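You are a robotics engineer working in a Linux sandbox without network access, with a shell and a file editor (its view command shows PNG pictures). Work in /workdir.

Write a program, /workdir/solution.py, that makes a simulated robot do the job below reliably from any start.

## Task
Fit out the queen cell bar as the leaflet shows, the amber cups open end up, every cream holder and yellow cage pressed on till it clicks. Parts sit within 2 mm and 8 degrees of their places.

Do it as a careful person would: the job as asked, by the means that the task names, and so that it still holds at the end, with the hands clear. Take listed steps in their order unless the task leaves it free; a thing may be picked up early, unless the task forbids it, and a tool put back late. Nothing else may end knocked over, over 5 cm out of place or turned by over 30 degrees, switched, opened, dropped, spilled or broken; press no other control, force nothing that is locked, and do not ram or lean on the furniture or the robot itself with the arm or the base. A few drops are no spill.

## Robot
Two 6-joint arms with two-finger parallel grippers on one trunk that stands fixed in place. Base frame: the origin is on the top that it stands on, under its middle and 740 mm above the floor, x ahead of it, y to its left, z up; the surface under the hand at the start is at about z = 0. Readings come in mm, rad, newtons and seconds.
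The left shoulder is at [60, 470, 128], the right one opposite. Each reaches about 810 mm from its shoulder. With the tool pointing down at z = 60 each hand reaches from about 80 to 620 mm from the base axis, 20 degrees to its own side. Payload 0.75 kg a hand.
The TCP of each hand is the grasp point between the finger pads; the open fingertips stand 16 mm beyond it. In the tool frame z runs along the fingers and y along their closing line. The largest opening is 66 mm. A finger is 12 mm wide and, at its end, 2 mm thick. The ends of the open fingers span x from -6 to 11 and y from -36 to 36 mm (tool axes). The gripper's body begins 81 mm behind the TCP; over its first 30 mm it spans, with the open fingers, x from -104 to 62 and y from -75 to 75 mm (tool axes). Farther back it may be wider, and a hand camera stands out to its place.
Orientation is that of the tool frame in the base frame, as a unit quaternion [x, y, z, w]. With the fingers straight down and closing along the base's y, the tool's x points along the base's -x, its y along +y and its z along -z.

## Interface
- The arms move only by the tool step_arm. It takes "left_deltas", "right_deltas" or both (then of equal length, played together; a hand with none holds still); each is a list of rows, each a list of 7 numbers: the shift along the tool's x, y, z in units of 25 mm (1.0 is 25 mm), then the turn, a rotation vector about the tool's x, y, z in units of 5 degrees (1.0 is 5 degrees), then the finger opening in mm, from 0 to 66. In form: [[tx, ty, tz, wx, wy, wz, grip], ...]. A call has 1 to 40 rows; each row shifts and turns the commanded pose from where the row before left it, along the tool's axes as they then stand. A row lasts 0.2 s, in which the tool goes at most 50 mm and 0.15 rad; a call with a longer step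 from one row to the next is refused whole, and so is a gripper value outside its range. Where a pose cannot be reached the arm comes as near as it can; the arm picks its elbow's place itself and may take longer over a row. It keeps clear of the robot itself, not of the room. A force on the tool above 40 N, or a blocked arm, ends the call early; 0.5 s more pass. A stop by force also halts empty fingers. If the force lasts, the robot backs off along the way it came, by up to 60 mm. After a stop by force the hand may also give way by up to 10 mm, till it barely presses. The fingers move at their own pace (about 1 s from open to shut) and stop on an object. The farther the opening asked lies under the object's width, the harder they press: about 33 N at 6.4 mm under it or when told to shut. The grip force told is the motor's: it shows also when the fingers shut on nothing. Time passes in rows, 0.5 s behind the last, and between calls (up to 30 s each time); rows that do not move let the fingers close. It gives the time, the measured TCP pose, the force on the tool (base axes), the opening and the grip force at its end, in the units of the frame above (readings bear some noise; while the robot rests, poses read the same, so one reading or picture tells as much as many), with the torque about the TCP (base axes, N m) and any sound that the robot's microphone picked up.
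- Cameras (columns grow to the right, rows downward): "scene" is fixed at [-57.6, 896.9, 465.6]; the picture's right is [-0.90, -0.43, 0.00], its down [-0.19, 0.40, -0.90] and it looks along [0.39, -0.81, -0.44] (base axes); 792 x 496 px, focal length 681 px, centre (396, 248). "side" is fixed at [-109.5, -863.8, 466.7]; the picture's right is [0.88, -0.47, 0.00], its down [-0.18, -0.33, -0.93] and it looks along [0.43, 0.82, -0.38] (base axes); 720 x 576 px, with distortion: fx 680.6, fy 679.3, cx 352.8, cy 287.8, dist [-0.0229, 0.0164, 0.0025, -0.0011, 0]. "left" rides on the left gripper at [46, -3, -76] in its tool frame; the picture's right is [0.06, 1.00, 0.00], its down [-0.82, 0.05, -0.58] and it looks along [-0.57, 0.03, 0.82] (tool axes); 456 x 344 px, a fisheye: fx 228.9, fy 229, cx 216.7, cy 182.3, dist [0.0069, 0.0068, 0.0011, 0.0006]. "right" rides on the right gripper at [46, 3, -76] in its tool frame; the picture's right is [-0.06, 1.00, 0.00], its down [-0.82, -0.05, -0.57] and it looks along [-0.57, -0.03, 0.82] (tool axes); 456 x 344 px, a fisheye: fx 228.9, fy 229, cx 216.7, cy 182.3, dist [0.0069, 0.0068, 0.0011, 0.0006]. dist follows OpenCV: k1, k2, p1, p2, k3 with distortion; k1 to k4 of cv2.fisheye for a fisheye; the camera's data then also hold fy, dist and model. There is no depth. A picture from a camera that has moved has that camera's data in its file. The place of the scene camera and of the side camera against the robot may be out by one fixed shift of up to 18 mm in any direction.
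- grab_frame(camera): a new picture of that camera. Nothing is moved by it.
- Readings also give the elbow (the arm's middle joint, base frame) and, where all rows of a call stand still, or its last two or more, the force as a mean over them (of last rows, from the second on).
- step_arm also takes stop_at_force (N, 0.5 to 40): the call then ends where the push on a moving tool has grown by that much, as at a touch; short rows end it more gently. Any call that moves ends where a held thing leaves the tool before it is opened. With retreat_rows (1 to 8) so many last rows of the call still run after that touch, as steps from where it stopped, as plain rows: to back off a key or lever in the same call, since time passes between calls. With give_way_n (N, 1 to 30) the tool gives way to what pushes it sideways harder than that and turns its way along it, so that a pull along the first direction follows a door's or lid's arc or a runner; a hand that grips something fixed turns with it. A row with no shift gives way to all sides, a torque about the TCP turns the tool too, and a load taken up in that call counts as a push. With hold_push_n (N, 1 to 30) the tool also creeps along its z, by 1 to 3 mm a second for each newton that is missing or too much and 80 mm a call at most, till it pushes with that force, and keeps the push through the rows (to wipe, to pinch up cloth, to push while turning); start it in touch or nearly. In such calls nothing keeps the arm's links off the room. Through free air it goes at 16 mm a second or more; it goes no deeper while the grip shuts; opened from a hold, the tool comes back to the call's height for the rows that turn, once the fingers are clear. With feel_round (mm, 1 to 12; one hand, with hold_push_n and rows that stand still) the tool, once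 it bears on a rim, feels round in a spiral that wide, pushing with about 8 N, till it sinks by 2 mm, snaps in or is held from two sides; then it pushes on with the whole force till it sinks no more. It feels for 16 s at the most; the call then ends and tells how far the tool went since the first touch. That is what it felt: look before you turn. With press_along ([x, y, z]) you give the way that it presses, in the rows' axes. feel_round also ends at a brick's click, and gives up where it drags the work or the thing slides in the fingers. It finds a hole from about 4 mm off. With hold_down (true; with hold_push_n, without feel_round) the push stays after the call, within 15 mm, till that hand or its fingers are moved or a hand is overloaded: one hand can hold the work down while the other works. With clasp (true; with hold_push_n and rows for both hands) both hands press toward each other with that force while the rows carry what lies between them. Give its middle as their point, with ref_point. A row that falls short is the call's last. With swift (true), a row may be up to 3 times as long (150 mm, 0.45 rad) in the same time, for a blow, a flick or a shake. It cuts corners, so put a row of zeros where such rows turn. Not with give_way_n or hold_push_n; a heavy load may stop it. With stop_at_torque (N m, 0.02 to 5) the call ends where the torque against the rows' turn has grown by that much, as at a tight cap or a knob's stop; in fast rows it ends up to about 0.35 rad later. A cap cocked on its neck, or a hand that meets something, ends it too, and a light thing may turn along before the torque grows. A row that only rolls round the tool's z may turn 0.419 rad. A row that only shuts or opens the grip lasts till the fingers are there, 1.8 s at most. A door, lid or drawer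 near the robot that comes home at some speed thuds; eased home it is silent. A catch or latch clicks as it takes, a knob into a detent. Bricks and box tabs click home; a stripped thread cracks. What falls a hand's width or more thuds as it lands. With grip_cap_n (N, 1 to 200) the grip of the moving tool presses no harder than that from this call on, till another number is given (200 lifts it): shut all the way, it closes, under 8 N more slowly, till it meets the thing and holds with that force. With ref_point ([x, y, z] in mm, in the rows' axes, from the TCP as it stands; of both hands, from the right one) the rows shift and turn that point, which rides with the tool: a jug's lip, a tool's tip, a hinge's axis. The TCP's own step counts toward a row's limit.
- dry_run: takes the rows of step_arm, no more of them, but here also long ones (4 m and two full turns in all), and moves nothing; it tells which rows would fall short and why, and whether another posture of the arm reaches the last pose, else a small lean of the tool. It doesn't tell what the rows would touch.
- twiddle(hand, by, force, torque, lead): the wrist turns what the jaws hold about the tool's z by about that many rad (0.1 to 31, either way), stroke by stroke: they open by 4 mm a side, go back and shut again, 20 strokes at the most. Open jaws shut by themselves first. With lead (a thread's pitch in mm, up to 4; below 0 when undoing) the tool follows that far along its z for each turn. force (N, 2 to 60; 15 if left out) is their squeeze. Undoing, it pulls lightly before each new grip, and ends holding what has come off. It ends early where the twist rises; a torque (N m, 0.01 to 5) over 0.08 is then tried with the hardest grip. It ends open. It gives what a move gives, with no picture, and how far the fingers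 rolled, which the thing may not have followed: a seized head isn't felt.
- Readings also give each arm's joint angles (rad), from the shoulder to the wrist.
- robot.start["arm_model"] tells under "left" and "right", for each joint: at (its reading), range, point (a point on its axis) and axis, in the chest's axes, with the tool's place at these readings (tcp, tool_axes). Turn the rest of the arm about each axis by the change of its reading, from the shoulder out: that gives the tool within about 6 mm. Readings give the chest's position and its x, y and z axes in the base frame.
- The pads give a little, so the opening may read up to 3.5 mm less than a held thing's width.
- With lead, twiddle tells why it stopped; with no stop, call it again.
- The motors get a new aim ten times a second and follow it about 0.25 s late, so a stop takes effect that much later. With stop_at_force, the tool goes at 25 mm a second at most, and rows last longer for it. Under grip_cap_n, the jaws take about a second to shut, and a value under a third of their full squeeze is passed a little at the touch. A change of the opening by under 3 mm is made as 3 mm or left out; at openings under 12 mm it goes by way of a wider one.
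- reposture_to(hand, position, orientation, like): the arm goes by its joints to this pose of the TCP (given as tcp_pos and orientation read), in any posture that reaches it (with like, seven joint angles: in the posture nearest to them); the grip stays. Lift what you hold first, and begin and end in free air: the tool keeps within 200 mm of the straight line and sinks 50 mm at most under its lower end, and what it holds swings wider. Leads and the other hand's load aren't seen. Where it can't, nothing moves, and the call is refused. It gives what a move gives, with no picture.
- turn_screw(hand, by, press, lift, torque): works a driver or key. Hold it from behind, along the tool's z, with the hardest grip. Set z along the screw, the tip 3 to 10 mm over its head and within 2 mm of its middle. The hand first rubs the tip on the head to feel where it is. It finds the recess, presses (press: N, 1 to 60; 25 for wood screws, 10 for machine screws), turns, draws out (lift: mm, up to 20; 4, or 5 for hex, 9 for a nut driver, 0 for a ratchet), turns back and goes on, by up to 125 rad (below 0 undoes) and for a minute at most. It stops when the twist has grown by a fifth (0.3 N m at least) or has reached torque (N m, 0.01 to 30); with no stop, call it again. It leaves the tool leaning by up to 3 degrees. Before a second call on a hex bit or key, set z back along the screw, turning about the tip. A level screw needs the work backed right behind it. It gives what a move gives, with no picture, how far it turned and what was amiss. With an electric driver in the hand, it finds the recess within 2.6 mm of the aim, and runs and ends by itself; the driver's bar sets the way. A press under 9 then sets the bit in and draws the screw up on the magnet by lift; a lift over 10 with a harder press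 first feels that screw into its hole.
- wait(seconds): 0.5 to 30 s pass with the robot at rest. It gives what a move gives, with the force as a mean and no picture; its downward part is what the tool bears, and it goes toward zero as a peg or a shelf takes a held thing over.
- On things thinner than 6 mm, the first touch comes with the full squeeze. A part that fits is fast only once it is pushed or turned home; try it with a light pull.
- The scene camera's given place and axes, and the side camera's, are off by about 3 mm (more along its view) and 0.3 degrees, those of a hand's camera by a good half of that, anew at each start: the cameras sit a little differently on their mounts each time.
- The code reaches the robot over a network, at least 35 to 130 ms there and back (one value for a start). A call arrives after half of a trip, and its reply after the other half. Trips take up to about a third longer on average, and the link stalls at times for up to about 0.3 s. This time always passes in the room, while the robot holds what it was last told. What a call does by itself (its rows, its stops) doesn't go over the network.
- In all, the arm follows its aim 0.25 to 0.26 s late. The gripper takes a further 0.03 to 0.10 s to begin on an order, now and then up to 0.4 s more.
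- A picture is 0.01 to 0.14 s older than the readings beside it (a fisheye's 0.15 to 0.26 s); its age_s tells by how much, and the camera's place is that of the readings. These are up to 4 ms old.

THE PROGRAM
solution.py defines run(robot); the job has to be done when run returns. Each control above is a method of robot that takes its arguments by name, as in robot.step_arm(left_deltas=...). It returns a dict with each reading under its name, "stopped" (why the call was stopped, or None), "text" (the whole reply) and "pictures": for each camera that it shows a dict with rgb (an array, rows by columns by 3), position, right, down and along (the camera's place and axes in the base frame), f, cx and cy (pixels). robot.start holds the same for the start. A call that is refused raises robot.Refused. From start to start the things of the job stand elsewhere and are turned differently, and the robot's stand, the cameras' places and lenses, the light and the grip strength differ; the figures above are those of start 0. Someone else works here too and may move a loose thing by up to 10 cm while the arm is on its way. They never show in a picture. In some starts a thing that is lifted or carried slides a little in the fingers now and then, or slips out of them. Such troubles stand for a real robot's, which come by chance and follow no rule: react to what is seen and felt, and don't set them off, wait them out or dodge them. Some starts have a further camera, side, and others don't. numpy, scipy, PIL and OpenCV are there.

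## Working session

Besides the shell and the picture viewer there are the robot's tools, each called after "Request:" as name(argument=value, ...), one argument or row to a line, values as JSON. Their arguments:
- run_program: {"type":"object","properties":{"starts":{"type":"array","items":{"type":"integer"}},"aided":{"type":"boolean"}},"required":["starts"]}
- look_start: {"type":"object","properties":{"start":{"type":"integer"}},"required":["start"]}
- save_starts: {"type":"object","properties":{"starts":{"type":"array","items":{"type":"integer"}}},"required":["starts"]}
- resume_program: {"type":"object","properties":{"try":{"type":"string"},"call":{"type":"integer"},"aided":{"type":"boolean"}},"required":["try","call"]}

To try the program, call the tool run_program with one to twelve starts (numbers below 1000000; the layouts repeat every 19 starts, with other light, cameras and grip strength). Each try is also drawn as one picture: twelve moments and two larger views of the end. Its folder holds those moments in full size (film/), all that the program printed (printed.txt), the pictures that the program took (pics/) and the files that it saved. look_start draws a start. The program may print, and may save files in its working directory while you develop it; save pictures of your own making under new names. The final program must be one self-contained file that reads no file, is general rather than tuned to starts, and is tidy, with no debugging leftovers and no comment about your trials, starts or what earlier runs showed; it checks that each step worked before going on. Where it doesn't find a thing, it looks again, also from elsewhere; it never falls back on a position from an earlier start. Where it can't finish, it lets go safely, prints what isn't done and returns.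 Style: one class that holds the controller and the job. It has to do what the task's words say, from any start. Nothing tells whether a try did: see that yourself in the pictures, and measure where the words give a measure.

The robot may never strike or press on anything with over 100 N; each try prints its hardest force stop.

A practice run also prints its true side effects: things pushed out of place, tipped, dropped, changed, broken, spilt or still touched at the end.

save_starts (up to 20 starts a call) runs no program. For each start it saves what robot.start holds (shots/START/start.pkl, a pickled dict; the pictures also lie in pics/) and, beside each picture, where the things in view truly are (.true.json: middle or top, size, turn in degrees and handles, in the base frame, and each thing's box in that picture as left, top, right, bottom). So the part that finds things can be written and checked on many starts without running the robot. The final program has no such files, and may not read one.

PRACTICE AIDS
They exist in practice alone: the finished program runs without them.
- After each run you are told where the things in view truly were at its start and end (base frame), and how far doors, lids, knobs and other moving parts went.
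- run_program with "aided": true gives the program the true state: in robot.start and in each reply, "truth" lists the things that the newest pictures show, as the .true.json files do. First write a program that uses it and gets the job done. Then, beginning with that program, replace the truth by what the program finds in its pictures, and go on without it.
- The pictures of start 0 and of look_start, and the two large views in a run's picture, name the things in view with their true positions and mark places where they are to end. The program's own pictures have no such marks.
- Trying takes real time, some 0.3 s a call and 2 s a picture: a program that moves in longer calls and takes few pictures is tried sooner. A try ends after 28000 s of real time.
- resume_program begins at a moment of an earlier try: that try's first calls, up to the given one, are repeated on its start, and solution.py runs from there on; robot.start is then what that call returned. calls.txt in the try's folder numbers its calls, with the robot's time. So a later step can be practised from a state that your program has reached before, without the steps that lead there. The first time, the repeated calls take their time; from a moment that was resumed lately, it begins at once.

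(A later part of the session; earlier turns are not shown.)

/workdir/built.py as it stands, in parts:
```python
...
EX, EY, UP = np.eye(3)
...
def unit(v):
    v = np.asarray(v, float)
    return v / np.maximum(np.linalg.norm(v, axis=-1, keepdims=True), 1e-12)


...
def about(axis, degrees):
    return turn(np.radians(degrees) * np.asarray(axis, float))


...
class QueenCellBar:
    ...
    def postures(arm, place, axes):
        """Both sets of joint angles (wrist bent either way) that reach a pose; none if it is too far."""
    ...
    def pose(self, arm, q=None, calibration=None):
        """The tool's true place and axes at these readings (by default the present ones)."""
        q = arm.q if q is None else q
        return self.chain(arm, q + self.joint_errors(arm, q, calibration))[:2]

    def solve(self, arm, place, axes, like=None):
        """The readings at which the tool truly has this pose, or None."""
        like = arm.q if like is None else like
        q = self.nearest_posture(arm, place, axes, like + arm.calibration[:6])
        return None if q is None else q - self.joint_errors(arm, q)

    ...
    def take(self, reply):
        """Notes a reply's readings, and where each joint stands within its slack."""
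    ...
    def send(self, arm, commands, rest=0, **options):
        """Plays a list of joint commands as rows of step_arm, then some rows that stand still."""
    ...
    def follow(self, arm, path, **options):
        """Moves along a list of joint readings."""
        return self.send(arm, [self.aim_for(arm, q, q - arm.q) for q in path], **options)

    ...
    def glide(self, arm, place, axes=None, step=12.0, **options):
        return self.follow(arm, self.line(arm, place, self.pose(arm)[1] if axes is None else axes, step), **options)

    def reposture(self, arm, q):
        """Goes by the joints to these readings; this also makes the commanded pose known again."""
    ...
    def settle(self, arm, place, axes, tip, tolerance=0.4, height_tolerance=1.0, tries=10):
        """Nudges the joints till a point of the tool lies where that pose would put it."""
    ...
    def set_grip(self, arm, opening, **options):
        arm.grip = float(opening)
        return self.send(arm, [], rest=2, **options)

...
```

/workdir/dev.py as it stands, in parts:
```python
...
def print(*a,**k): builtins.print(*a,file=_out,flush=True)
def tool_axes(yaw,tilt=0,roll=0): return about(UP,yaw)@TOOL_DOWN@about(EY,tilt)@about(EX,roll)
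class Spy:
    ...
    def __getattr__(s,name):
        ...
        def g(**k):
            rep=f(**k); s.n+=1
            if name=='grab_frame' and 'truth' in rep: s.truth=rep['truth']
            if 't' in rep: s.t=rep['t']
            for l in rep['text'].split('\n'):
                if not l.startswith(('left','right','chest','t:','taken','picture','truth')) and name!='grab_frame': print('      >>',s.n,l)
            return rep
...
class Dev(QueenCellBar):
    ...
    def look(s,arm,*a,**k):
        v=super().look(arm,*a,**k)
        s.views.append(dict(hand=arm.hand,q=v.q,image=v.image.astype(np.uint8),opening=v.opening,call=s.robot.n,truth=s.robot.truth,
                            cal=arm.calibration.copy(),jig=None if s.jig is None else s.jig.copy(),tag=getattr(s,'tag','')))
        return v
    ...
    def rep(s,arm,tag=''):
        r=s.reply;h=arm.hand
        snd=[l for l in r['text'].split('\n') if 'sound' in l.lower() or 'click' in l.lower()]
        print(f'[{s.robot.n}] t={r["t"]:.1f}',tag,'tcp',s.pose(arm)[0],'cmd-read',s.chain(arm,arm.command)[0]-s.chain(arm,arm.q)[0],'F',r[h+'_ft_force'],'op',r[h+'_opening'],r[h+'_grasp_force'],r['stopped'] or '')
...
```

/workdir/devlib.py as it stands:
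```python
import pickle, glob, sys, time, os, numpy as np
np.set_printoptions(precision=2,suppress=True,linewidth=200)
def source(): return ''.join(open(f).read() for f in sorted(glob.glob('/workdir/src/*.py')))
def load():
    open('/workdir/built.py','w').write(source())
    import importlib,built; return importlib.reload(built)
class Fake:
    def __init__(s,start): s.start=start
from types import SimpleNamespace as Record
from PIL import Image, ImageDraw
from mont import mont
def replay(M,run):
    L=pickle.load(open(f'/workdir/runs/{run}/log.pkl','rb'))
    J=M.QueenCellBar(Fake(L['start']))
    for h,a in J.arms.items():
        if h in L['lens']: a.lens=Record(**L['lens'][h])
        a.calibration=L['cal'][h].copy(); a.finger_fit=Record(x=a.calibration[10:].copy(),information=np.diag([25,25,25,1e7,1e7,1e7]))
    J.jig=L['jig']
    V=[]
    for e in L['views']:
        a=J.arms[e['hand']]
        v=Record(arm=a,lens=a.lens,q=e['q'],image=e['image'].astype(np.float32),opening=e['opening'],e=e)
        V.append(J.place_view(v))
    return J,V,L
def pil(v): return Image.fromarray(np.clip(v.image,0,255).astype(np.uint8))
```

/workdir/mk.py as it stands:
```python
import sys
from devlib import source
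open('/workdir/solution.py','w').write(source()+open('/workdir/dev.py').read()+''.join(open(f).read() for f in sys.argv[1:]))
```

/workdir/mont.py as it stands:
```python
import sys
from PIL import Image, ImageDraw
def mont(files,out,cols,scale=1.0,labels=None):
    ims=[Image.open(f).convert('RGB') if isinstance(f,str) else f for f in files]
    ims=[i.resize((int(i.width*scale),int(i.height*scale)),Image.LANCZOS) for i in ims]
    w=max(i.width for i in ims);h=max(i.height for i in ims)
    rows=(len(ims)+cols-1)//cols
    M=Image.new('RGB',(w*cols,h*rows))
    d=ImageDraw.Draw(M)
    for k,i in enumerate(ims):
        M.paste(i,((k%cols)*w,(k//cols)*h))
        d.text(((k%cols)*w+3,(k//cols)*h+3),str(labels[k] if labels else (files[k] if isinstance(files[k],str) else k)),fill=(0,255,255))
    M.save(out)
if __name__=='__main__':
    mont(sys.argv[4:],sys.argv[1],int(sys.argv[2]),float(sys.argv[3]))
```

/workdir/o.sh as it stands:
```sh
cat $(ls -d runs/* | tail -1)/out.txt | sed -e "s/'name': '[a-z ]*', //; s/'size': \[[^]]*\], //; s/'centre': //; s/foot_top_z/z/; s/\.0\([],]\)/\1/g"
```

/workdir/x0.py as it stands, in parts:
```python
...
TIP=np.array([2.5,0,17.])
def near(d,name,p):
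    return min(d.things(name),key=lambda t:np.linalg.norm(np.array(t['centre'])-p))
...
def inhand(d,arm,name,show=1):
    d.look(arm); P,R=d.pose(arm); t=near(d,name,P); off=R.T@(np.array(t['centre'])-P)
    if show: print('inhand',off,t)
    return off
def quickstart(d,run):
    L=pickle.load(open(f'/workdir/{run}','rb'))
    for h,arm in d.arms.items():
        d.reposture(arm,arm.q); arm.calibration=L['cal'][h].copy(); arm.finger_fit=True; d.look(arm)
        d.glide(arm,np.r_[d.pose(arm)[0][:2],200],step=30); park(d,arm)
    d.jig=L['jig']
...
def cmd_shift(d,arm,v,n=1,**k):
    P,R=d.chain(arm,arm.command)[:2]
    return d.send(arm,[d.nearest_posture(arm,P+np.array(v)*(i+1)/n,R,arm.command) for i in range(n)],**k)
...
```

```bash
cd /workdir && cat >> x0.py <<'E'
def jmove(d,arm,q,step=0.07):
    n=int(np.abs(q-arm.q).max()/step)+1; q0=arm.q.copy()
    return d.follow(arm,[q0+(q-q0)*(i+1)/n for i in range(n)])
def bestq(d,arm,place,axes):
    qs=[q for q in d.postures(arm,place,axes) if (q>arm.limits[:,0]+.1).all() and (q<arm.limits[:,1]-.1).all()]
    return d.solve(arm,place,axes,min(qs,key=lambda q:abs(q[3])))
def dirn(deg): return about(UP,deg)@EX
def pick_cage(d,arm,p,t,side=1,along=8):
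    d.glide(arm,np.r_[p[:2],150],tool_axes(0),step=30); d.look(arm)
    th=near(d,'cage',np.array(p)); a=-dirn(th['yaw']); c=np.array(th['centre'],float)-a*along; c[2]=11.5
    z=-UP*np.cos(np.radians(t))+a*np.sin(np.radians(t)); x=side*(a*np.cos(np.radians(t))+UP*np.sin(np.radians(t)))
    axes=np.array([x,np.cross(z,x),z]).T; G=np.array([2,0,9.]); place=c-axes@G
    arm.grip=42
    jmove(d,arm,bestq(d,arm,place+[0,0,110],axes)); d.look(arm); print('q',arm.q)
    d.glide(arm,place+[0,0,30],axes,step=12); d.settle(arm,place+[0,0,30],axes,G,1,2); d.look(arm)
    d.glide(arm,place,axes,step=6); print(d.settle(arm,place,axes,G,.8,1)); d.look(arm)
    d.set_grip(arm,0,grip_cap_n=200); d.rep(arm,'gripped'); d.look(arm)
    d.glide(arm,place+[0,0,130],axes,step=10); off=inhand(d,arm,'cage')
    return off,axes.T@(-a)
def upright(k,azimuth):
    h=unit(np.array([0,0,1.])-k*k[2]); D=dirn(azimuth)
    return np.array([D,np.cross(UP,D),UP]).T@np.array([h,np.cross(k,h),k])
E
cat > x1.py <<'E'
def experiment(d):
    quickstart(d,'cal0.pkl')
    arm=d.arms['right']
    for p,sy,err,mode,t,side in [([276,-359,12],75,0,'step',33,1),([374,-464,12],25,0,'feel',33,1),([443,-408,12],-25,1.5,'top',33,1),([422,-8,12],-75,2.5,'feel',45,-1)]:
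        off,k=pick_cage(d,arm,p,t,side)
        S=np.array([300+err,sy,49.5+34+2]); print('=======',S,mode)
        axes=upright(k,30 if sy>0 else 20)
        jmove(d,arm,bestq(d,arm,S+[0,0,80]-axes@off,axes)); print('q',arm.q); inhand(d,arm,'cage')
        place=S+[0,0,10]-axes@off
        d.glide(arm,place+[0,0,10],axes,step=6); off=inhand(d,arm,'cage'); d.settle(arm,S+[0,0,15]-axes@off,axes,off-34*k,0.6)
        offs=[inhand(d,arm,'cage')]
        for h in (8,4):
            d.settle(arm,S+[0,0,h]-axes@np.mean(offs,0),axes,off-34*k,0.6); offs.append(inhand(d,arm,'cage'))
        off=np.mean(offs,0); place=S-axes@off; print(d.settle(arm,place,axes,off-34*k,0.5)); d.rep(arm,'hover'); inhand(d,arm,'cage')
        if mode in('step','top'):
            for i in range(16):
                if i==0: d.follow(arm,[d.solve(arm,place-[0,0,2],axes)],rest=2)
                else: cmd_shift(d,arm,[0,0,-3],rest=2)
                d.rep(arm,'down'); d.look(arm); print('   ',near(d,'cage',S))
                if d.reply[arm.hand+'_ft_force'][2]>(26 if mode=='step' else 6): break
            arm.bias[:]=0; d.follow(arm,[arm.q]); d.rep(arm,'relax')
        elif mode=='feel':
            d.send(arm,[],rest=10,hold_push_n=25,feel_round=4,press_along=(axes.T@-UP).tolist()); d.rep(arm,'push')
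        d.look(arm); print('   ',near(d,'cage',S))
        d.set_grip(arm,32); 
        d.take(d.robot.step_arm(**{arm.hand+'_deltas':[[*(axes.T@[0,0,.4]),0,0,0,32]]*6})); d.reposture(arm,arm.q); d.look(arm)
        print(near(d,'cage',S),near(d,'holder',S),near(d,'amber',S))
        if mode=='top':
            R=tool_axes(20); arm.grip=0; P=np.array([300,sy,125.])-R@TIP
            jmove(d,arm,bestq(d,arm,P+[0,0,30],R)); d.glide(arm,P,R,step=5); d.settle(arm,P,R,TIP); d.look(arm)
            d.glide(arm,P-[0,0,8],R,step=2)
            for i in range(16):
                cmd_shift(d,arm,[0,0,-3],rest=2); d.rep(arm,'press'); d.look(arm); print('   ',near(d,'cage',S))
                if d.reply[arm.hand+'_ft_force'][2]>30: break
            arm.bias[:]=0; d.glide(arm,P+[0,0,30],R,step=5); d.look(arm); print(near(d,'cage',S))
        d.glide(arm,d.pose(arm)[0]+[0,0,40]); jmove(d,arm,bestq(d,arm,np.array([280,-250,200.]),tool_axes(0))); arm.grip=66
E
python3 mk.py x0.py x1.py; grep -n "" runs/009_start0/calls.txt | sed -n '1,3p;540,546p'
```

```text
1:1 0.8 s reposture_to
2:2 1.6 s step_arm
3:3 1.6 s grab_frame
540:540 457.4 s step_arm
541:541 459.0 s step_arm
542:542 459.7 s reposture_to
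543:543 460.5 s step_arm
544:544 460.5 s grab_frame
545:545 463.9 s step_arm
546:546 464.7 s step_arm
```

Request:
resume_program(
  try="009_start0",
  call=544,
  aided=true,
)

```text
start 0: the program ran to its end; ended at 463 s after 3 calls; force stops 0; side effects: none; picture: runs/010_start0/film.png
truly, at the start (base frame, mm): amber cell cup middle [529.0, 314.0, 7.0], turned -157.0 degrees; amber cell cup middle [280.0, 326.0, 12.0], turned -144.0 degrees; amber cell cup middle [267.0, 255.0, 12.0], turned -161.0 degrees; amber cell cup middle [240.0, 212.0, 12.0], turned -100.0 degrees; cream cup holder middle [359.0, 495.0, 8.0], turned -147.0 degrees; yellow roller cage middle [276.0, -359.0, 12.0], turned 105.0 degrees; cream cup holder middle [275.0, 463.0, 8.0], turned -74.0 degrees; yellow roller cage middle [422.0, -8.0, 12.0], turned -56.0 degrees; cream cup holder middle [325.0, 227.0, 13.0], turned 38.0 degrees; yellow roller cage middle [443.0, -408.0, 12.0], turned 53.0 degrees; cream cup holder middle [414.0, -68.0, 8.0], turned 120.0 degrees; yellow roller cage middle [374.0, -464.0, 12.0], turned -100.0 degrees; green parts board middle [283.0, 281.0, 3.0], turned -100.0 degrees; leaflet middle [641.0, 43.0, 133.0], turned -99.0 degrees; peg board middle [360.0, -300.0, 11.0], turned -90.0 degrees
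truly, at the end (base frame, mm): amber cell cup middle [529.0, 314.0, 7.0], turned -157.0 degrees; amber cell cup middle [300.0, 75.0, 52.0], turned -143.0 degrees; amber cell cup middle [300.0, 25.0, 52.0], turned -166.0 degrees; amber cell cup middle [300.0, -25.0, 52.0], turned -92.0 degrees; cream cup holder middle [300.0, -25.0, 42.0], turned -149.0 degrees; yellow roller cage middle [276.0, -359.0, 12.0], turned 105.0 degrees; cream cup holder middle [300.0, 25.0, 42.0], turned -73.0 degrees; yellow roller cage middle [422.0, -8.0, 12.0], turned -56.0 degrees; cream cup holder middle [300.0, 75.0, 42.0], turned 38.0 degrees; yellow roller cage middle [443.0, -408.0, 12.0], turned 53.0 degrees; cream cup holder middle [300.0, -75.0, 42.0], turned 122.0 degrees; yellow roller cage middle [374.0, -464.0, 12.0], turned -100.0 degrees; peg board middle [360.0, -300.0, 11.0], turned -90.0 degrees; green parts board middle [283.0, 281.0, 3.0], turned -100.0 degrees; leaflet middle [641.0, 43.0, 133.0], turned -99.0 degrees
```

```bash
cd /workdir && sh o.sh | sed "s/'name': '[a-z ]*', //g; s/'size': \[[^]]*\], //g"
```

```text
Traceback (most recent call last):
  File "solution.py", line 593, in run
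    try: experiment(d)
         ~~~~~~~~~~^^^
  File "solution.py", line 695, in experiment
    quickstart(d,'cal0.pkl')
    ~~~~~~~~~~^^^^^^^^^^^^^^
  File "solution.py", line 653, in quickstart
    d.glide(arm,np.r_[d.pose(arm)[0][:2],200],step=30); park(d,arm)
    ~~~~~~~^^^^^^^^^^^^^^^^^^^^^^^^^^^^^^^^^^^^^^^^^^^
  File "solution.py", line 269, in glide
    return self.follow(arm, self.line(arm, place, self.pose(arm)[1] if axes is None else axes, step), **options)
                            ~~~~~~~~~^^^^^^^^^^^^^^^^^^^^^^^^^^^^^^^^^^^^^^^^^^^^^^^^^^^^^^^^^^^^^^^
  File "solution.py", line 264, in line
    raise Setback("a place is out of reach")
<run_path>.Setback: a place is out of reach
```

Request:
resume_program(
  try="009_start0",
  call=543,
  aided=true,
)

```text
start 0: the program ran to its end; ended at 463 s after 3 calls; force stops 0; side effects: none; picture: runs/011_start0/film.png
truly, at the start (base frame, mm): amber cell cup middle [529.0, 314.0, 7.0], turned -157.0 degrees; amber cell cup middle [280.0, 326.0, 12.0], turned -144.0 degrees; amber cell cup middle [267.0, 255.0, 12.0], turned -161.0 degrees; amber cell cup middle [240.0, 212.0, 12.0], turned -100.0 degrees; cream cup holder middle [359.0, 495.0, 8.0], turned -147.0 degrees; yellow roller cage middle [276.0, -359.0, 12.0], turned 105.0 degrees; cream cup holder middle [275.0, 463.0, 8.0], turned -74.0 degrees; yellow roller cage middle [422.0, -8.0, 12.0], turned -56.0 degrees; cream cup holder middle [325.0, 227.0, 13.0], turned 38.0 degrees; yellow roller cage middle [443.0, -408.0, 12.0], turned 53.0 degrees; cream cup holder middle [414.0, -68.0, 8.0], turned 120.0 degrees; yellow roller cage middle [374.0, -464.0, 12.0], turned -100.0 degrees; green parts board middle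 [283.0, 281.0, 3.0], turned -100.0 degrees; leaflet middle [641.0, 43.0, 133.0], turned -99.0 degrees; peg board middle [360.0, -300.0, 11.0], turned -90.0 degrees
truly, at the end (base frame, mm): amber cell cup middle [529.0, 314.0, 7.0], turned -157.0 degrees; amber cell cup middle [300.0, 75.0, 52.0], turned -143.0 degrees; amber cell cup middle [300.0, 25.0, 52.0], turned -166.0 degrees; amber cell cup middle [300.0, -25.0, 52.0], turned -92.0 degrees; cream cup holder middle [300.0, -25.0, 42.0], turned -149.0 degrees; yellow roller cage middle [276.0, -359.0, 12.0], turned 105.0 degrees; cream cup holder middle [300.0, 25.0, 42.0], turned -73.0 degrees; yellow roller cage middle [422.0, -8.0, 12.0], turned -56.0 degrees; cream cup holder middle [300.0, 75.0, 42.0], turned 38.0 degrees; yellow roller cage middle [443.0, -408.0, 12.0], turned 53.0 degrees; cream cup holder middle [300.0, -75.0, 42.0], turned 122.0 degrees; yellow roller cage middle [374.0, -464.0, 12.0], turned -100.0 degrees; peg board middle [360.0, -300.0, 11.0], turned -90.0 degrees; green parts board middle [283.0, 281.0, 3.0], turned -100.0 degrees; leaflet middle [641.0, 43.0, 133.0], turned -99.0 degrees
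```

```bash
cd /workdir && sh o.sh | sed "s/'name': '[a-z ]*', //g; s/'size': \[[^]]*\], //g"
```

```text
Traceback (most recent call last):
  File "solution.py", line 593, in run
    try: experiment(d)
         ~~~~~~~~~~^^^
  File "solution.py", line 695, in experiment
    quickstart(d,'cal0.pkl')
    ~~~~~~~~~~^^^^^^^^^^^^^^
  File "solution.py", line 653, in quickstart
    d.glide(arm,np.r_[d.pose(arm)[0][:2],200],step=30); park(d,arm)
    ~~~~~~~^^^^^^^^^^^^^^^^^^^^^^^^^^^^^^^^^^^^^^^^^^^
  File "solution.py", line 269, in glide
    return self.follow(arm, self.line(arm, place, self.pose(arm)[1] if axes is None else axes, step), **options)
                            ~~~~~~~~~^^^^^^^^^^^^^^^^^^^^^^^^^^^^^^^^^^^^^^^^^^^^^^^^^^^^^^^^^^^^^^^
  File "solution.py", line 264, in line
    raise Setback("a place is out of reach")
<run_path>.Setback: a place is out of reach
```

```bash
cd /workdir && sed -i 's/d.glide(arm,np.r_\[d.pose(arm)\[0\]\[:2\],200\],step=30); park(d,arm)/park(d,arm)/; s/^def park(d,arm):.*/def park(d,arm): jmove(d,arm,bestq(d,arm,np.array([250,np.sign(arm.shoulder[1])*380,250.]),tool_axes(0)))/' x0.py && python3 mk.py x0.py x1.py
```

```text
(no output)
```

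Request:
resume_program(
  try="009_start0",
  call=543,
  aided=true,
)

```text
start 0: the program ran to its end; ended at 506 s after 40 calls; force stops 0; side effects: none; picture: runs/012_start0/film.png
truly, at the start (base frame, mm): amber cell cup middle [529.0, 314.0, 7.0], turned -157.0 degrees; amber cell cup middle [280.0, 326.0, 12.0], turned -144.0 degrees; amber cell cup middle [267.0, 255.0, 12.0], turned -161.0 degrees; amber cell cup middle [240.0, 212.0, 12.0], turned -100.0 degrees; cream cup holder middle [359.0, 495.0, 8.0], turned -147.0 degrees; yellow roller cage middle [276.0, -359.0, 12.0], turned 105.0 degrees; cream cup holder middle [275.0, 463.0, 8.0], turned -74.0 degrees; yellow roller cage middle [422.0, -8.0, 12.0], turned -56.0 degrees; cream cup holder middle [325.0, 227.0, 13.0], turned 38.0 degrees; yellow roller cage middle [443.0, -408.0, 12.0], turned 53.0 degrees; cream cup holder middle [414.0, -68.0, 8.0], turned 120.0 degrees; yellow roller cage middle [374.0, -464.0, 12.0], turned -100.0 degrees; green parts board middle [283.0, 281.0, 3.0], turned -100.0 degrees; leaflet middle [641.0, 43.0, 133.0], turned -99.0 degrees; peg board middle [360.0, -300.0, 11.0], turned -90.0 degrees
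truly, at the end (base frame, mm): amber cell cup middle [529.0, 314.0, 7.0], turned -157.0 degrees; amber cell cup middle [300.0, 75.0, 52.0], turned -143.0 degrees; amber cell cup middle [300.0, 25.0, 52.0], turned -166.0 degrees; amber cell cup middle [300.0, -25.0, 52.0], turned -92.0 degrees; cream cup holder middle [300.0, -25.0, 42.0], turned -149.0 degrees; yellow roller cage middle [233.0, -400.0, 12.0], turned -25.0 degrees; cream cup holder middle [300.0, 25.0, 42.0], turned -73.0 degrees; yellow roller cage middle [422.0, -8.0, 12.0], turned -56.0 degrees; cream cup holder middle [300.0, 75.0, 42.0], turned 38.0 degrees; yellow roller cage middle [443.0, -408.0, 12.0], turned 53.0 degrees; cream cup holder middle [300.0, -75.0, 42.0], turned 122.0 degrees; yellow roller cage middle [374.0, -464.0, 12.0], turned -100.0 degrees; green parts board middle [283.0, 281.0, 3.0], turned -100.0 degrees; peg board middle [360.0, -300.0, 11.0], turned -90.0 degrees; leaflet middle [641.0, 43.0, 133.0], turned -99.0 degrees
```

```bash
cd /workdir && sh o.sh | sed "s/'name': '[a-z ]*', //g; s/'size': \[[^]]*\], //g"
```

```text
q [ 0.92 -0.08  2.15 -0.53  1.45 -0.79]
[-0.71  0.35 -0.91]
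[28] t=488.7 gripped tcp [ 275.45 -341.41   18.96] cmd-read [-7.74 -1.54 -3.9 ] F [6.2, 1.1, 10.7] op 0.0 17.8 
inhand [-29.54  41.94 135.17] {[233, -400, 12], 'yaw': -25, 'tilt': 90, 'z': [-1, 24]}
======= [300.   75.   85.5] step
q [ 1.59  0.08  1.85 -1.17  0.93  1.6 ]
inhand [ 62.62 -90.36 274.1 ] {[422, -8, 12], 'yaw': -56, 'tilt': 90, 'z': [0, 23]}
inhand [ 16.72 -92.54 239.97] {[422, -8, 12], 'yaw': -56, 'tilt': 90, 'z': [0, 23]}
Traceback (most recent call last):
  File "solution.py", line 593, in run
    try: experiment(d)
         ~~~~~~~~~~^^^
  File "solution.py", line 703, in experiment
    d.glide(arm,place+[0,0,10],axes,step=6); off=inhand(d,arm,'cage'); d.settle(arm,S+[0,0,15]-axes@off,axes,off-34*k,0.6)
                                                                       ~~~~~~~~^^^^^^^^^^^^^^^^^^^^^^^^^^^^^^^^^^^^^^^^^^^
  File "solution.py", line 303, in settle
    self.send(arm, [self.aim_for(arm, arm.q + motion, motion)])
    ~~~~~~~~~^^^^^^^^^^^^^^^^^^^^^^^^^^^^^^^^^^^^^^^^^^^^^^^^^^
  File "solution.py", line 238, in send
    reply = self.robot.step_arm(**{f"{arm.hand}_deltas": np.array(rows).tolist()}, **options)
  File "solution.py", line 567, in g
    rep=f(**k); s.n+=1
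Refused: row 1 steps farther than a row can; nothing moved
```

```bash
cd /workdir && cat > sv.py <<'E'
from devlib import *
run=sys.argv[1]; L=pickle.load(open(glob.glob(f'runs/{run}*/log.pkl')[0],'rb'))
idx=eval(sys.argv[2]) if len(sys.argv)>2 else range(len(L['views']))
idx=[i for i in idx if i<len(L['views'])]
cols=int(sys.argv[3]) if len(sys.argv)>3 else 4; sc=float(sys.argv[4]) if len(sys.argv)>4 else .8
box=eval(sys.argv[5]) if len(sys.argv)>5 else None
ims=[Image.fromarray(L['views'][i]['image']) for i in idx]
if box: ims=[i.crop(box) for i in ims]
print(len(L['views']))
mont(ims,'v/a.png',cols,sc,[f"{i} c{L['views'][i]['call']} {L['views'][i]['tag']}" for i in idx])
E
python3 sv.py 012 'range(2,8)' 3 1
```

```text
10
```

View /workdir/v/a.png

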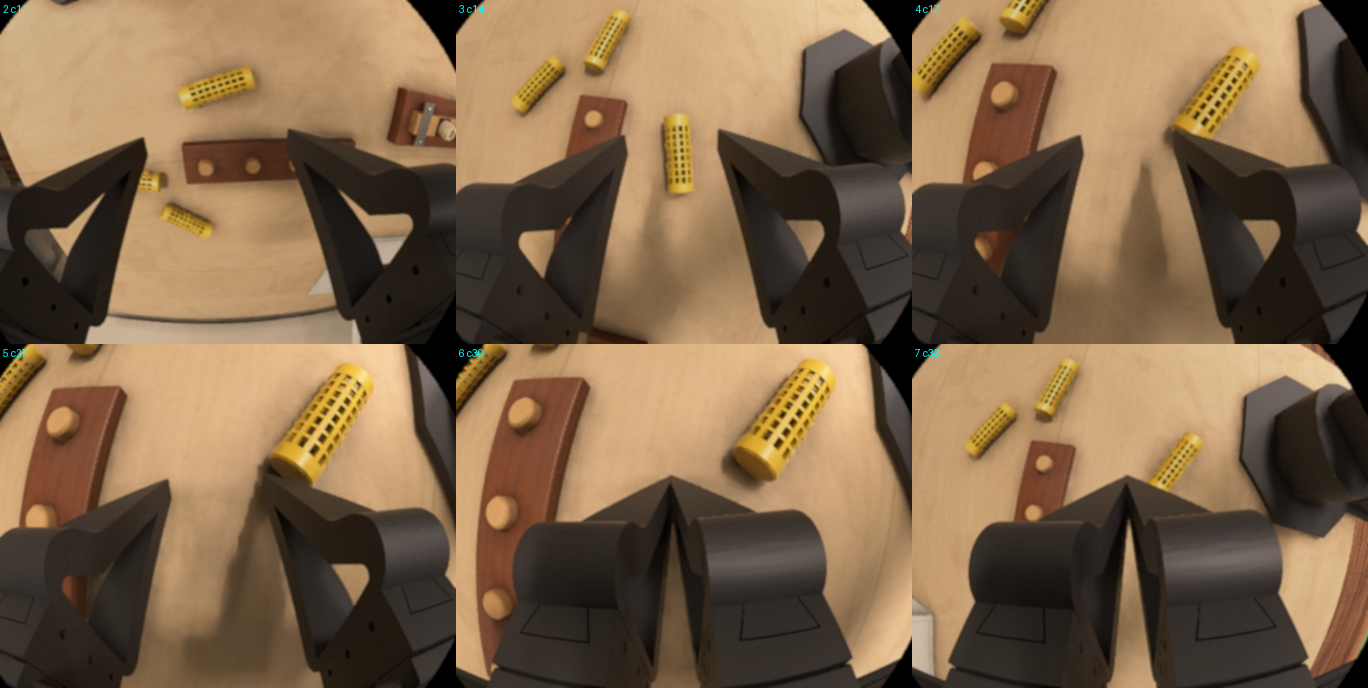

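```bash
cd /workdir && python3 - <<'E'
s=open('x0.py').read()
s=s.replace("d.settle(arm,place+[0,0,30],axes,G,1,2); d.look(arm)\n","""d.settle(arm,place+[0,0,30],axes,G,1,2); d.look(arm)
    t2=near(d,'cage',np.array(p))
    if np.linalg.norm(np.array(t2['centre'])-th['centre'])>3:
        d.glide(arm,place+[0,0,110],axes,step=12); return pick_cage(d,arm,t2['centre'],t,side,along)
""")
s=s.replace("    d.glide(arm,np.r_[p[:2],150],tool_axes(0),step=30); d.look(arm)\n    th=","    jmove(d,arm,bestq(d,arm,np.r_[p[:2],150],tool_axes(0))); d.look(arm)\n    th=")
open('x0.py','w').write(s)
E
python3 mk.py x0.py x1.py
```

```text
(no output)
```

Request:
resume_program(
  try="009_start0",
  call=543,
  aided=true,
)

```text
start 0: the program ran to its end; ended at 518 s after 54 calls; force stops 1, the hardest at 50 N; side effects: none; picture: runs/013_start0/film.png
truly, at the start (base frame, mm): amber cell cup middle [529.0, 314.0, 7.0], turned -157.0 degrees; amber cell cup middle [280.0, 326.0, 12.0], turned -144.0 degrees; amber cell cup middle [267.0, 255.0, 12.0], turned -161.0 degrees; amber cell cup middle [240.0, 212.0, 12.0], turned -100.0 degrees; cream cup holder middle [359.0, 495.0, 8.0], turned -147.0 degrees; yellow roller cage middle [276.0, -359.0, 12.0], turned 105.0 degrees; cream cup holder middle [275.0, 463.0, 8.0], turned -74.0 degrees; yellow roller cage middle [422.0, -8.0, 12.0], turned -56.0 degrees; cream cup holder middle [325.0, 227.0, 13.0], turned 38.0 degrees; yellow roller cage middle [443.0, -408.0, 12.0], turned 53.0 degrees; cream cup holder middle [414.0, -68.0, 8.0], turned 120.0 degrees; yellow roller cage middle [374.0, -464.0, 12.0], turned -100.0 degrees; green parts board middle [283.0, 281.0, 3.0], turned -100.0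 degrees; leaflet middle [641.0, 43.0, 133.0], turned -99.0 degrees; peg board middle [360.0, -300.0, 11.0], turned -90.0 degrees
truly, at the end (base frame, mm): amber cell cup middle [529.0, 314.0, 7.0], turned -157.0 degrees; amber cell cup middle [300.0, 75.0, 52.0], turned -143.0 degrees; amber cell cup middle [300.0, 25.0, 52.0], turned -166.0 degrees; amber cell cup middle [300.0, -25.0, 52.0], turned -92.0 degrees; cream cup holder middle [300.0, -25.0, 42.0], turned -149.0 degrees; yellow roller cage middle [231.0, -398.0, 12.0], turned -25.0 degrees; cream cup holder middle [300.0, 25.0, 42.0], turned -73.0 degrees; yellow roller cage middle [422.0, -8.0, 12.0], turned -56.0 degrees; cream cup holder middle [300.0, 75.0, 42.0], turned 38.0 degrees; yellow roller cage middle [443.0, -408.0, 12.0], turned 53.0 degrees; cream cup holder middle [300.0, -75.0, 42.0], turned 122.0 degrees; yellow roller cage middle [374.0, -464.0, 12.0], turned -100.0 degrees; green parts board middle [283.0, 281.0, 3.0], turned -100.0 degrees; peg board middle [360.0, -300.0, 11.0], turned -90.0 degrees
```

```bash
cd /workdir && sh o.sh | sed "s/'name': '[a-z ]*', //g; s/'size': \[[^]]*\], //g"
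```

```text
q [ 0.92 -0.09  2.15 -0.53  1.45 -0.79]
q [ 0.08 -0.12  2.18  0.19  1.59  0.46]
      >> 29 stops so far: 1, the hardest at 50 N
      >> 29 stopped in row 5 (right hand): the force on the tool passed its limit at 50 N (the readings are from after the stop); the commanded pose is now the measured one
      >> 30 stops so far: 1, the hardest at 50 N
      >> 31 stops so far: 1, the hardest at 50 N
      >> 32 stops so far: 1, the hardest at 50 N
      >> 33 stops so far: 1, the hardest at 50 N
      >> 34 stops so far: 1, the hardest at 50 N
      >> 35 stops so far: 1, the hardest at 50 N
      >> 36 stops so far: 1, the hardest at 50 N
      >> 37 stops so far: 1, the hardest at 50 N
      >> 38 stops so far: 1, the hardest at 50 N
      >> 39 stops so far: 1, the hardest at 50 N
[  0.23  -1.35 -17.64]
      >> 40 stops so far: 1, the hardest at 50 N
      >> 42 stops so far: 1, the hardest at 50 N
[42] t=504.4 gripped tcp [ 244.89 -411.21   33.48] cmd-read [-12.22   8.38 -25.77] F [6.2, -8.7, 26.8] op 0.0 22.9 
      >> 43 stops so far: 1, the hardest at 50 N
      >> 45 stops so far: 1, the hardest at 50 N
      >> 46 stops so far: 1, the hardest at 50 N
inhand [-67.4   -6.03 125.75] {[231, -398, 12], 'yaw': -25, 'tilt': 90, 'z': [-2, 25]}
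======= [300.   75.   85.5] step
      >> 48 stops so far: 1, the hardest at 50 N
q [ 1.68  0.24  1.77 -1.18  0.96  1.66]
      >> 49 stops so far: 1, the hardest at 50 N
inhand [  18.14 -144.48  260.75] {[422, -8, 12], 'yaw': -56, 'tilt': 90, 'z': [0, 23]}
      >> 51 stops so far: 1, the hardest at 50 N
      >> 52 stops so far: 1, the hardest at 50 N
inhand [ -23.5  -139.52  228.7 ] {[422, -8, 12], 'yaw': -56, 'tilt': 90, 'z': [0, 23]}
Traceback (most recent call last):
  File "solution.py", line 593, in run
    try: experiment(d)
         ~~~~~~~~~~^^^
  File "solution.py", line 706, in experiment
    d.glide(arm,place+[0,0,10],axes,step=6); off=inhand(d,arm,'cage'); d.settle(arm,S+[0,0,15]-axes@off,axes,off-34*k,0.6)
                                                                       ~~~~~~~~^^^^^^^^^^^^^^^^^^^^^^^^^^^^^^^^^^^^^^^^^^^
  File "solution.py", line 303, in settle
    self.send(arm, [self.aim_for(arm, arm.q + motion, motion)])
    ~~~~~~~~~^^^^^^^^^^^^^^^^^^^^^^^^^^^^^^^^^^^^^^^^^^^^^^^^^^
  File "solution.py", line 238, in send
    reply = self.robot.step_arm(**{f"{arm.hand}_deltas": np.array(rows).tolist()}, **options)
  File "solution.py", line 567, in g
    rep=f(**k); s.n+=1
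Refused: row 1 steps farther than a row can; nothing moved
```

```bash
cd /workdir && ls runs/013_start0/film; python3 sv.py 013 'range(4,10)' 3 .8; cp v/a.png v/b.png; tail -30 runs/013_start0/calls.txt | head -8
```

```text
00_460s.png
01_460s.png
02_487s.png
03_487s.png
04_487s.png
05_487s.png
06_514s.png
07_514s.png
08_514s.png
09_514s.png
10_518s.png
11_518s.png
13
567 489.9 s step_arm
568 489.9 s grab_frame
569 491.9 s step_arm
570 492.7 s step_arm
571 492.7 s grab_frame
572 494.4 s step_arm
573 495.1 s step_arm
574 495.9 s step_arm
```

View /workdir/runs/013_start0/film.png

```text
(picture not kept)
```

View /workdir/v/b.png

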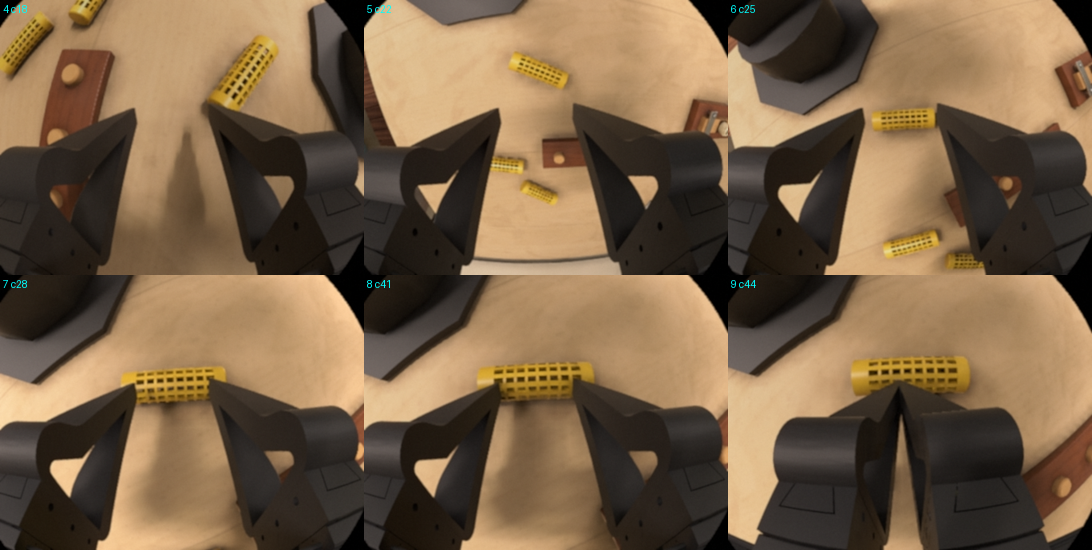

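```bash
cd /workdir && python3 - <<'E'
from devlib import *
def V(run): return pickle.load(open(glob.glob(f'runs/{run}*/log.pkl')[0],'rb'))['views']
a=V('008');b=V('009');c=V('012');d=V('013')
def crop(v,x,y,r=40): return Image.fromarray(v['image']).crop((x-r,y-r,x+r,y+r)).resize((400,400),Image.BICUBIC)
ims=[crop(a[3],228,125),crop(a[4],226,143),crop(a[29],222,140),crop(b[3],220,115),crop(b[4],222,135),crop(b[6],220,135),crop(b[18],220,110),crop(b[9],220,135),
 crop(c[6],325,78,70),crop(d[9],228,125,80),crop(c[5],325,78,70),crop(a[4],385,8)]
mont(ims,'v/a.png',4,1)
E
```

```text
(no output)
```

View /workdir/v/a.png

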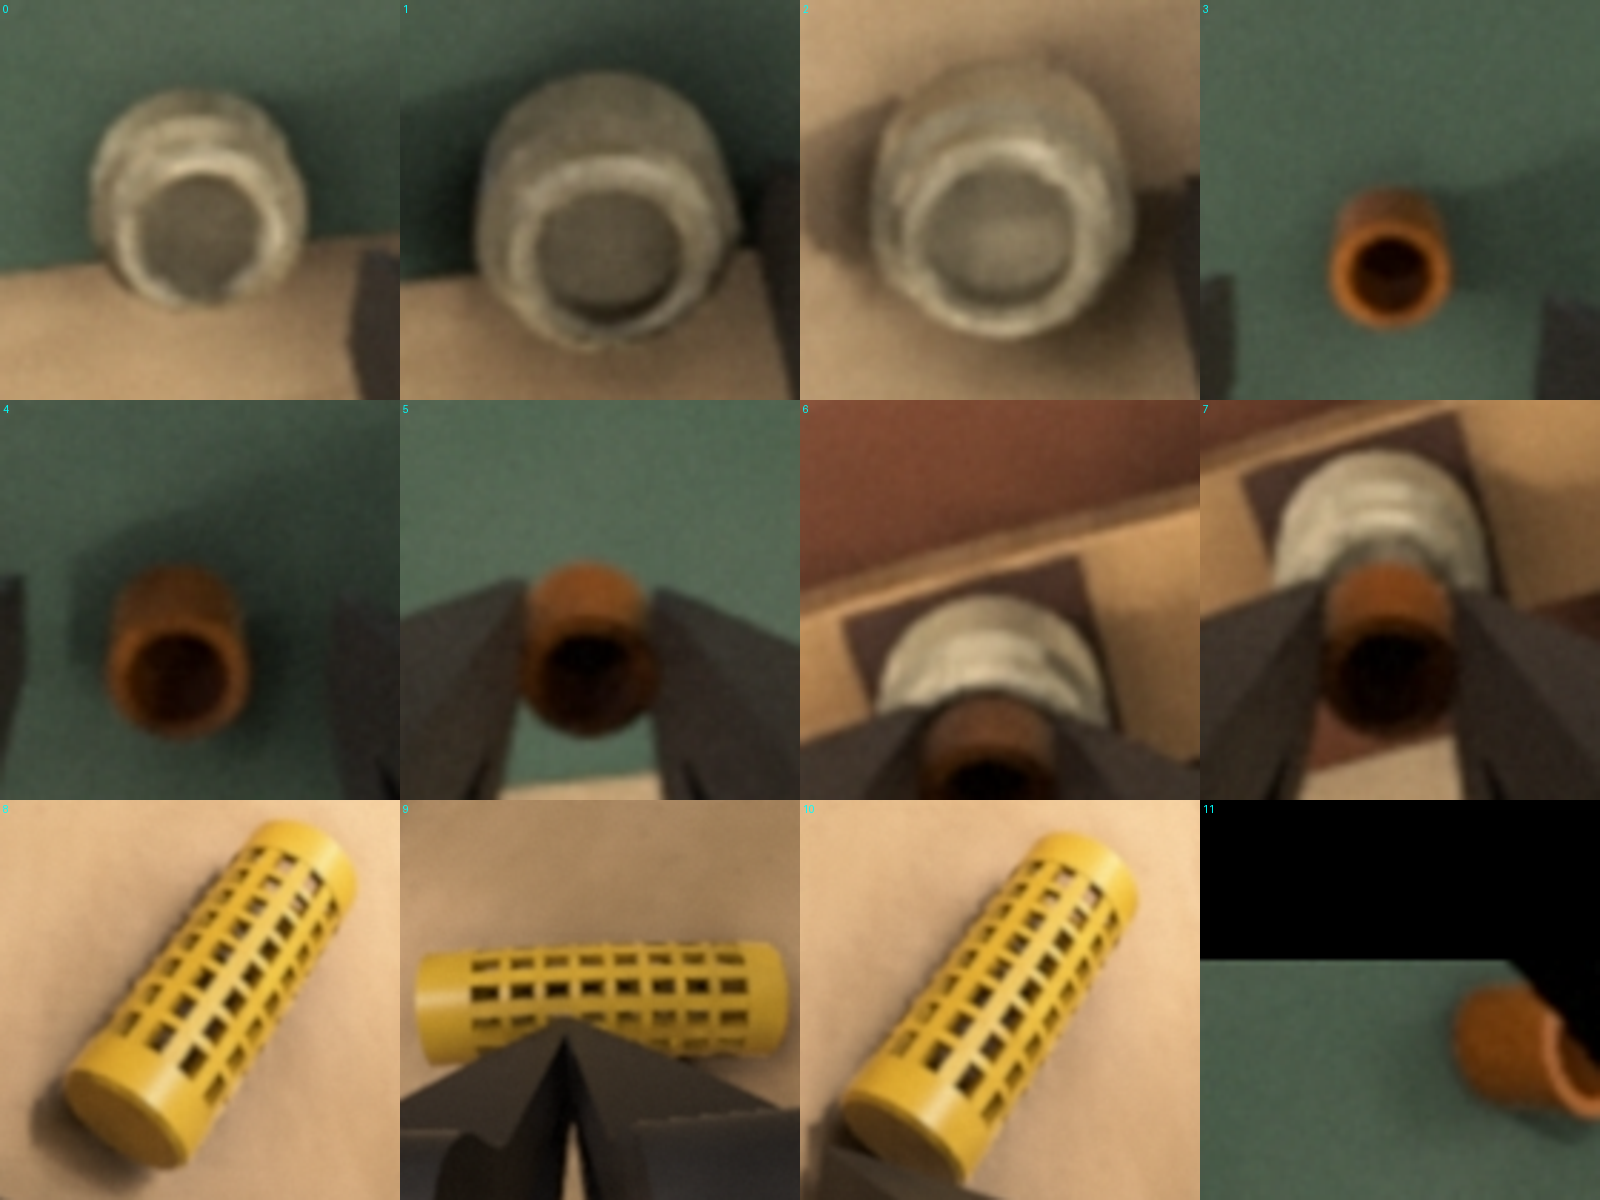

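```bash
cd /workdir && sed -i "s/\[(\[276,-359,12\],75,0,'step',33,1),(\[374,-464,12\],25,0,'feel',33,1),(\[443,-408,12\],-25,1.5,'top',33,1),(\[422,-8,12\],-75,2.5,'feel',45,-1)\]/[([422,-8,12],75,0,'step',33,1),([443,-408,12],25,1,'top',45,-1),([374,-464,12],-25,2,'feel',33,1)]/" x1.py && sed -i "s/'taken','picture','truth'/'taken','picture','truth','stops so'/" dev.py && python3 mk.py x0.py x1.py; grep -c "45,-1" x1.py
```

```text
1
```

Request:
resume_program(
  try="009_start0",
  call=543,
  aided=true,
)

```text
start 0: the program ran to its end; ended at 469 s after 8 calls; force stops 0; side effects: none; picture: runs/014_start0/film.png
truly, at the start (base frame, mm): amber cell cup middle [529.0, 314.0, 7.0], turned -157.0 degrees; amber cell cup middle [280.0, 326.0, 12.0], turned -144.0 degrees; amber cell cup middle [267.0, 255.0, 12.0], turned -161.0 degrees; amber cell cup middle [240.0, 212.0, 12.0], turned -100.0 degrees; cream cup holder middle [359.0, 495.0, 8.0], turned -147.0 degrees; yellow roller cage middle [276.0, -359.0, 12.0], turned 105.0 degrees; cream cup holder middle [275.0, 463.0, 8.0], turned -74.0 degrees; yellow roller cage middle [422.0, -8.0, 12.0], turned -56.0 degrees; cream cup holder middle [325.0, 227.0, 13.0], turned 38.0 degrees; yellow roller cage middle [443.0, -408.0, 12.0], turned 53.0 degrees; cream cup holder middle [414.0, -68.0, 8.0], turned 120.0 degrees; yellow roller cage middle [374.0, -464.0, 12.0], turned -100.0 degrees; green parts board middle [283.0, 281.0, 3.0], turned -100.0 degrees; leaflet middle [641.0, 43.0, 133.0], turned -99.0 degrees; peg board middle [360.0, -300.0, 11.0], turned -90.0 degrees
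truly, at the end (base frame, mm): amber cell cup middle [529.0, 314.0, 7.0], turned -157.0 degrees; amber cell cup middle [300.0, 75.0, 52.0], turned -143.0 degrees; amber cell cup middle [300.0, 25.0, 52.0], turned -166.0 degrees; amber cell cup middle [300.0, -25.0, 52.0], turned -92.0 degrees; cream cup holder middle [300.0, -25.0, 42.0], turned -149.0 degrees; yellow roller cage middle [276.0, -359.0, 12.0], turned 105.0 degrees; cream cup holder middle [300.0, 25.0, 42.0], turned -73.0 degrees; yellow roller cage middle [422.0, -8.0, 12.0], turned -56.0 degrees; cream cup holder middle [300.0, 75.0, 42.0], turned 38.0 degrees; yellow roller cage middle [443.0, -408.0, 12.0], turned 53.0 degrees; cream cup holder middle [300.0, -75.0, 42.0], turned 122.0 degrees; yellow roller cage middle [374.0, -464.0, 12.0], turned -100.0 degrees; green parts board middle [283.0, 281.0, 3.0], turned -100.0 degrees; peg board middle [360.0, -300.0, 11.0], turned -90.0 degrees
```

```bash
cd /workdir && sh o.sh | sed "s/'name': '[a-z ]*', //g; s/'size': \[[^]]*\], //g; s/'yaw': [-0-9]*, //g" | cut -c1-170
```

```text
Traceback (most recent call last):
  File "solution.py", line 593, in run
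    try: experiment(d)
         ~~~~~~~~~~^^^
  File "solution.py", line 701, in experiment
    off,k=pick_cage(d,arm,p,t,side)
          ~~~~~~~~~^^^^^^^^^^^^^^^^
  File "solution.py", line 680, in pick_cage
    jmove(d,arm,bestq(d,arm,np.r_[p[:2],150],tool_axes(0))); d.look(arm)
                ~~~~~^^^^^^^^^^^^^^^^^^^^^^^^^^^^^^^^^^^^^
  File "solution.py", line 677, in bestq
    return d.solve(arm,place,axes,min(qs,key=lambda q:abs(q[3])))
                                  ~~~^^^^^^^^^^^^^^^^^^^^^^^^^^^
ValueError: min() iterable argument is empty
```

```bash
cd /workdir && sed -i 's/jmove(d,arm,bestq(d,arm,np.r_\[p\[:2\],150\],tool_axes(0)))/jmove(d,arm,bestq(d,arm,np.r_[p[0]-70,min(p[1],-70),150],tool_axes(0)))/' x0.py && python3 mk.py x0.py x1.py
```

```text
(no output)
```

Request:
resume_program(
  try="009_start0",
  call=543,
  aided=true,
)

```text
start 0: the program ran to its end; ended at 488 s after 24 calls; force stops 0; side effects: none; picture: runs/015_start0/film.png
truly, at the start (base frame, mm): amber cell cup middle [529.0, 314.0, 7.0], turned -157.0 degrees; amber cell cup middle [280.0, 326.0, 12.0], turned -144.0 degrees; amber cell cup middle [267.0, 255.0, 12.0], turned -161.0 degrees; amber cell cup middle [240.0, 212.0, 12.0], turned -100.0 degrees; cream cup holder middle [359.0, 495.0, 8.0], turned -147.0 degrees; yellow roller cage middle [276.0, -359.0, 12.0], turned 105.0 degrees; cream cup holder middle [275.0, 463.0, 8.0], turned -74.0 degrees; yellow roller cage middle [422.0, -8.0, 12.0], turned -56.0 degrees; cream cup holder middle [325.0, 227.0, 13.0], turned 38.0 degrees; yellow roller cage middle [443.0, -408.0, 12.0], turned 53.0 degrees; cream cup holder middle [414.0, -68.0, 8.0], turned 120.0 degrees; yellow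 roller cage middle [374.0, -464.0, 12.0], turned -100.0 degrees; green parts board middle [283.0, 281.0, 3.0], turned -100.0 degrees; leaflet middle [641.0, 43.0, 133.0], turned -99.0 degrees; peg board middle [360.0, -300.0, 11.0], turned -90.0 degrees
truly, at the end (base frame, mm): amber cell cup middle [529.0, 314.0, 7.0], turned -157.0 degrees; amber cell cup middle [300.0, 75.0, 52.0], turned -143.0 degrees; amber cell cup middle [300.0, 25.0, 52.0], turned -166.0 degrees; amber cell cup middle [300.0, -25.0, 52.0], turned -92.0 degrees; cream cup holder middle [300.0, -25.0, 42.0], turned -149.0 degrees; yellow roller cage middle [276.0, -359.0, 12.0], turned 105.0 degrees; cream cup holder middle [300.0, 25.0, 42.0], turned -73.0 degrees; yellow roller cage middle [378.0, -53.0, 12.0], turned 105.0 degrees; cream cup holder middle [300.0, 75.0, 42.0], turned 38.0 degrees; yellow roller cage middle [443.0, -408.0, 12.0], turned 53.0 degrees; cream cup holder middle [300.0, -75.0, 42.0], turned 122.0 degrees; yellow roller cage middle [374.0, -464.0, 12.0], turned -100.0 degrees; green parts board middle [283.0, 281.0, 3.0], turned -100.0 degrees; peg board middle [360.0, -300.0, 11.0], turned -90.0 degrees; leaflet middle [641.0, 43.0, 133.0], turned -99.0 degrees
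```

```bash
cd /workdir && sh o.sh | sed "s/'name': '[a-z ]*', //g; s/'size': \[[^]]*\], //g; s/'yaw': [-0-9]*, //g" | cut -c1-170
```

```text
q [0.72 0.84 0.7  0.5  1.53 1.69]
Traceback (most recent call last):
  File "solution.py", line 593, in run
    try: experiment(d)
         ~~~~~~~~~~^^^
  File "solution.py", line 701, in experiment
    off,k=pick_cage(d,arm,p,t,side)
          ~~~~~~~~~^^^^^^^^^^^^^^^^
  File "solution.py", line 689, in pick_cage
    d.glide(arm,place+[0,0,110],axes,step=12); return pick_cage(d,arm,t2['centre'],t,side,along)
                                                      ~~~~~~~~~^^^^^^^^^^^^^^^^^^^^^^^^^^^^^^^^^
  File "solution.py", line 685, in pick_cage
    jmove(d,arm,bestq(d,arm,place+[0,0,110],axes)); d.look(arm); print('q',arm.q)
                ~~~~~^^^^^^^^^^^^^^^^^^^^^^^^^^^^
  File "solution.py", line 677, in bestq
    return d.solve(arm,place,axes,min(qs,key=lambda q:abs(q[3])))
                                  ~~~^^^^^^^^^^^^^^^^^^^^^^^^^^^
ValueError: min() iterable argument is empty
```

```bash
cd /workdir && sed -i "s/; return pick_cage(d,arm,t2\['centre'\],t,side,along)/; return None,None/" x0.py && sed -i "s/(\[422,-8,12\],75,0,'step',33,1),/([422,-8,12],75,0,'step',33,1),([276,-359,12],75,0,'step',33,1),/; s/^        S=np.array(\[300+err/        if off is None: continue\n&/" x1.py && python3 mk.py x0.py x1.py
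```

```text
(no output)
```

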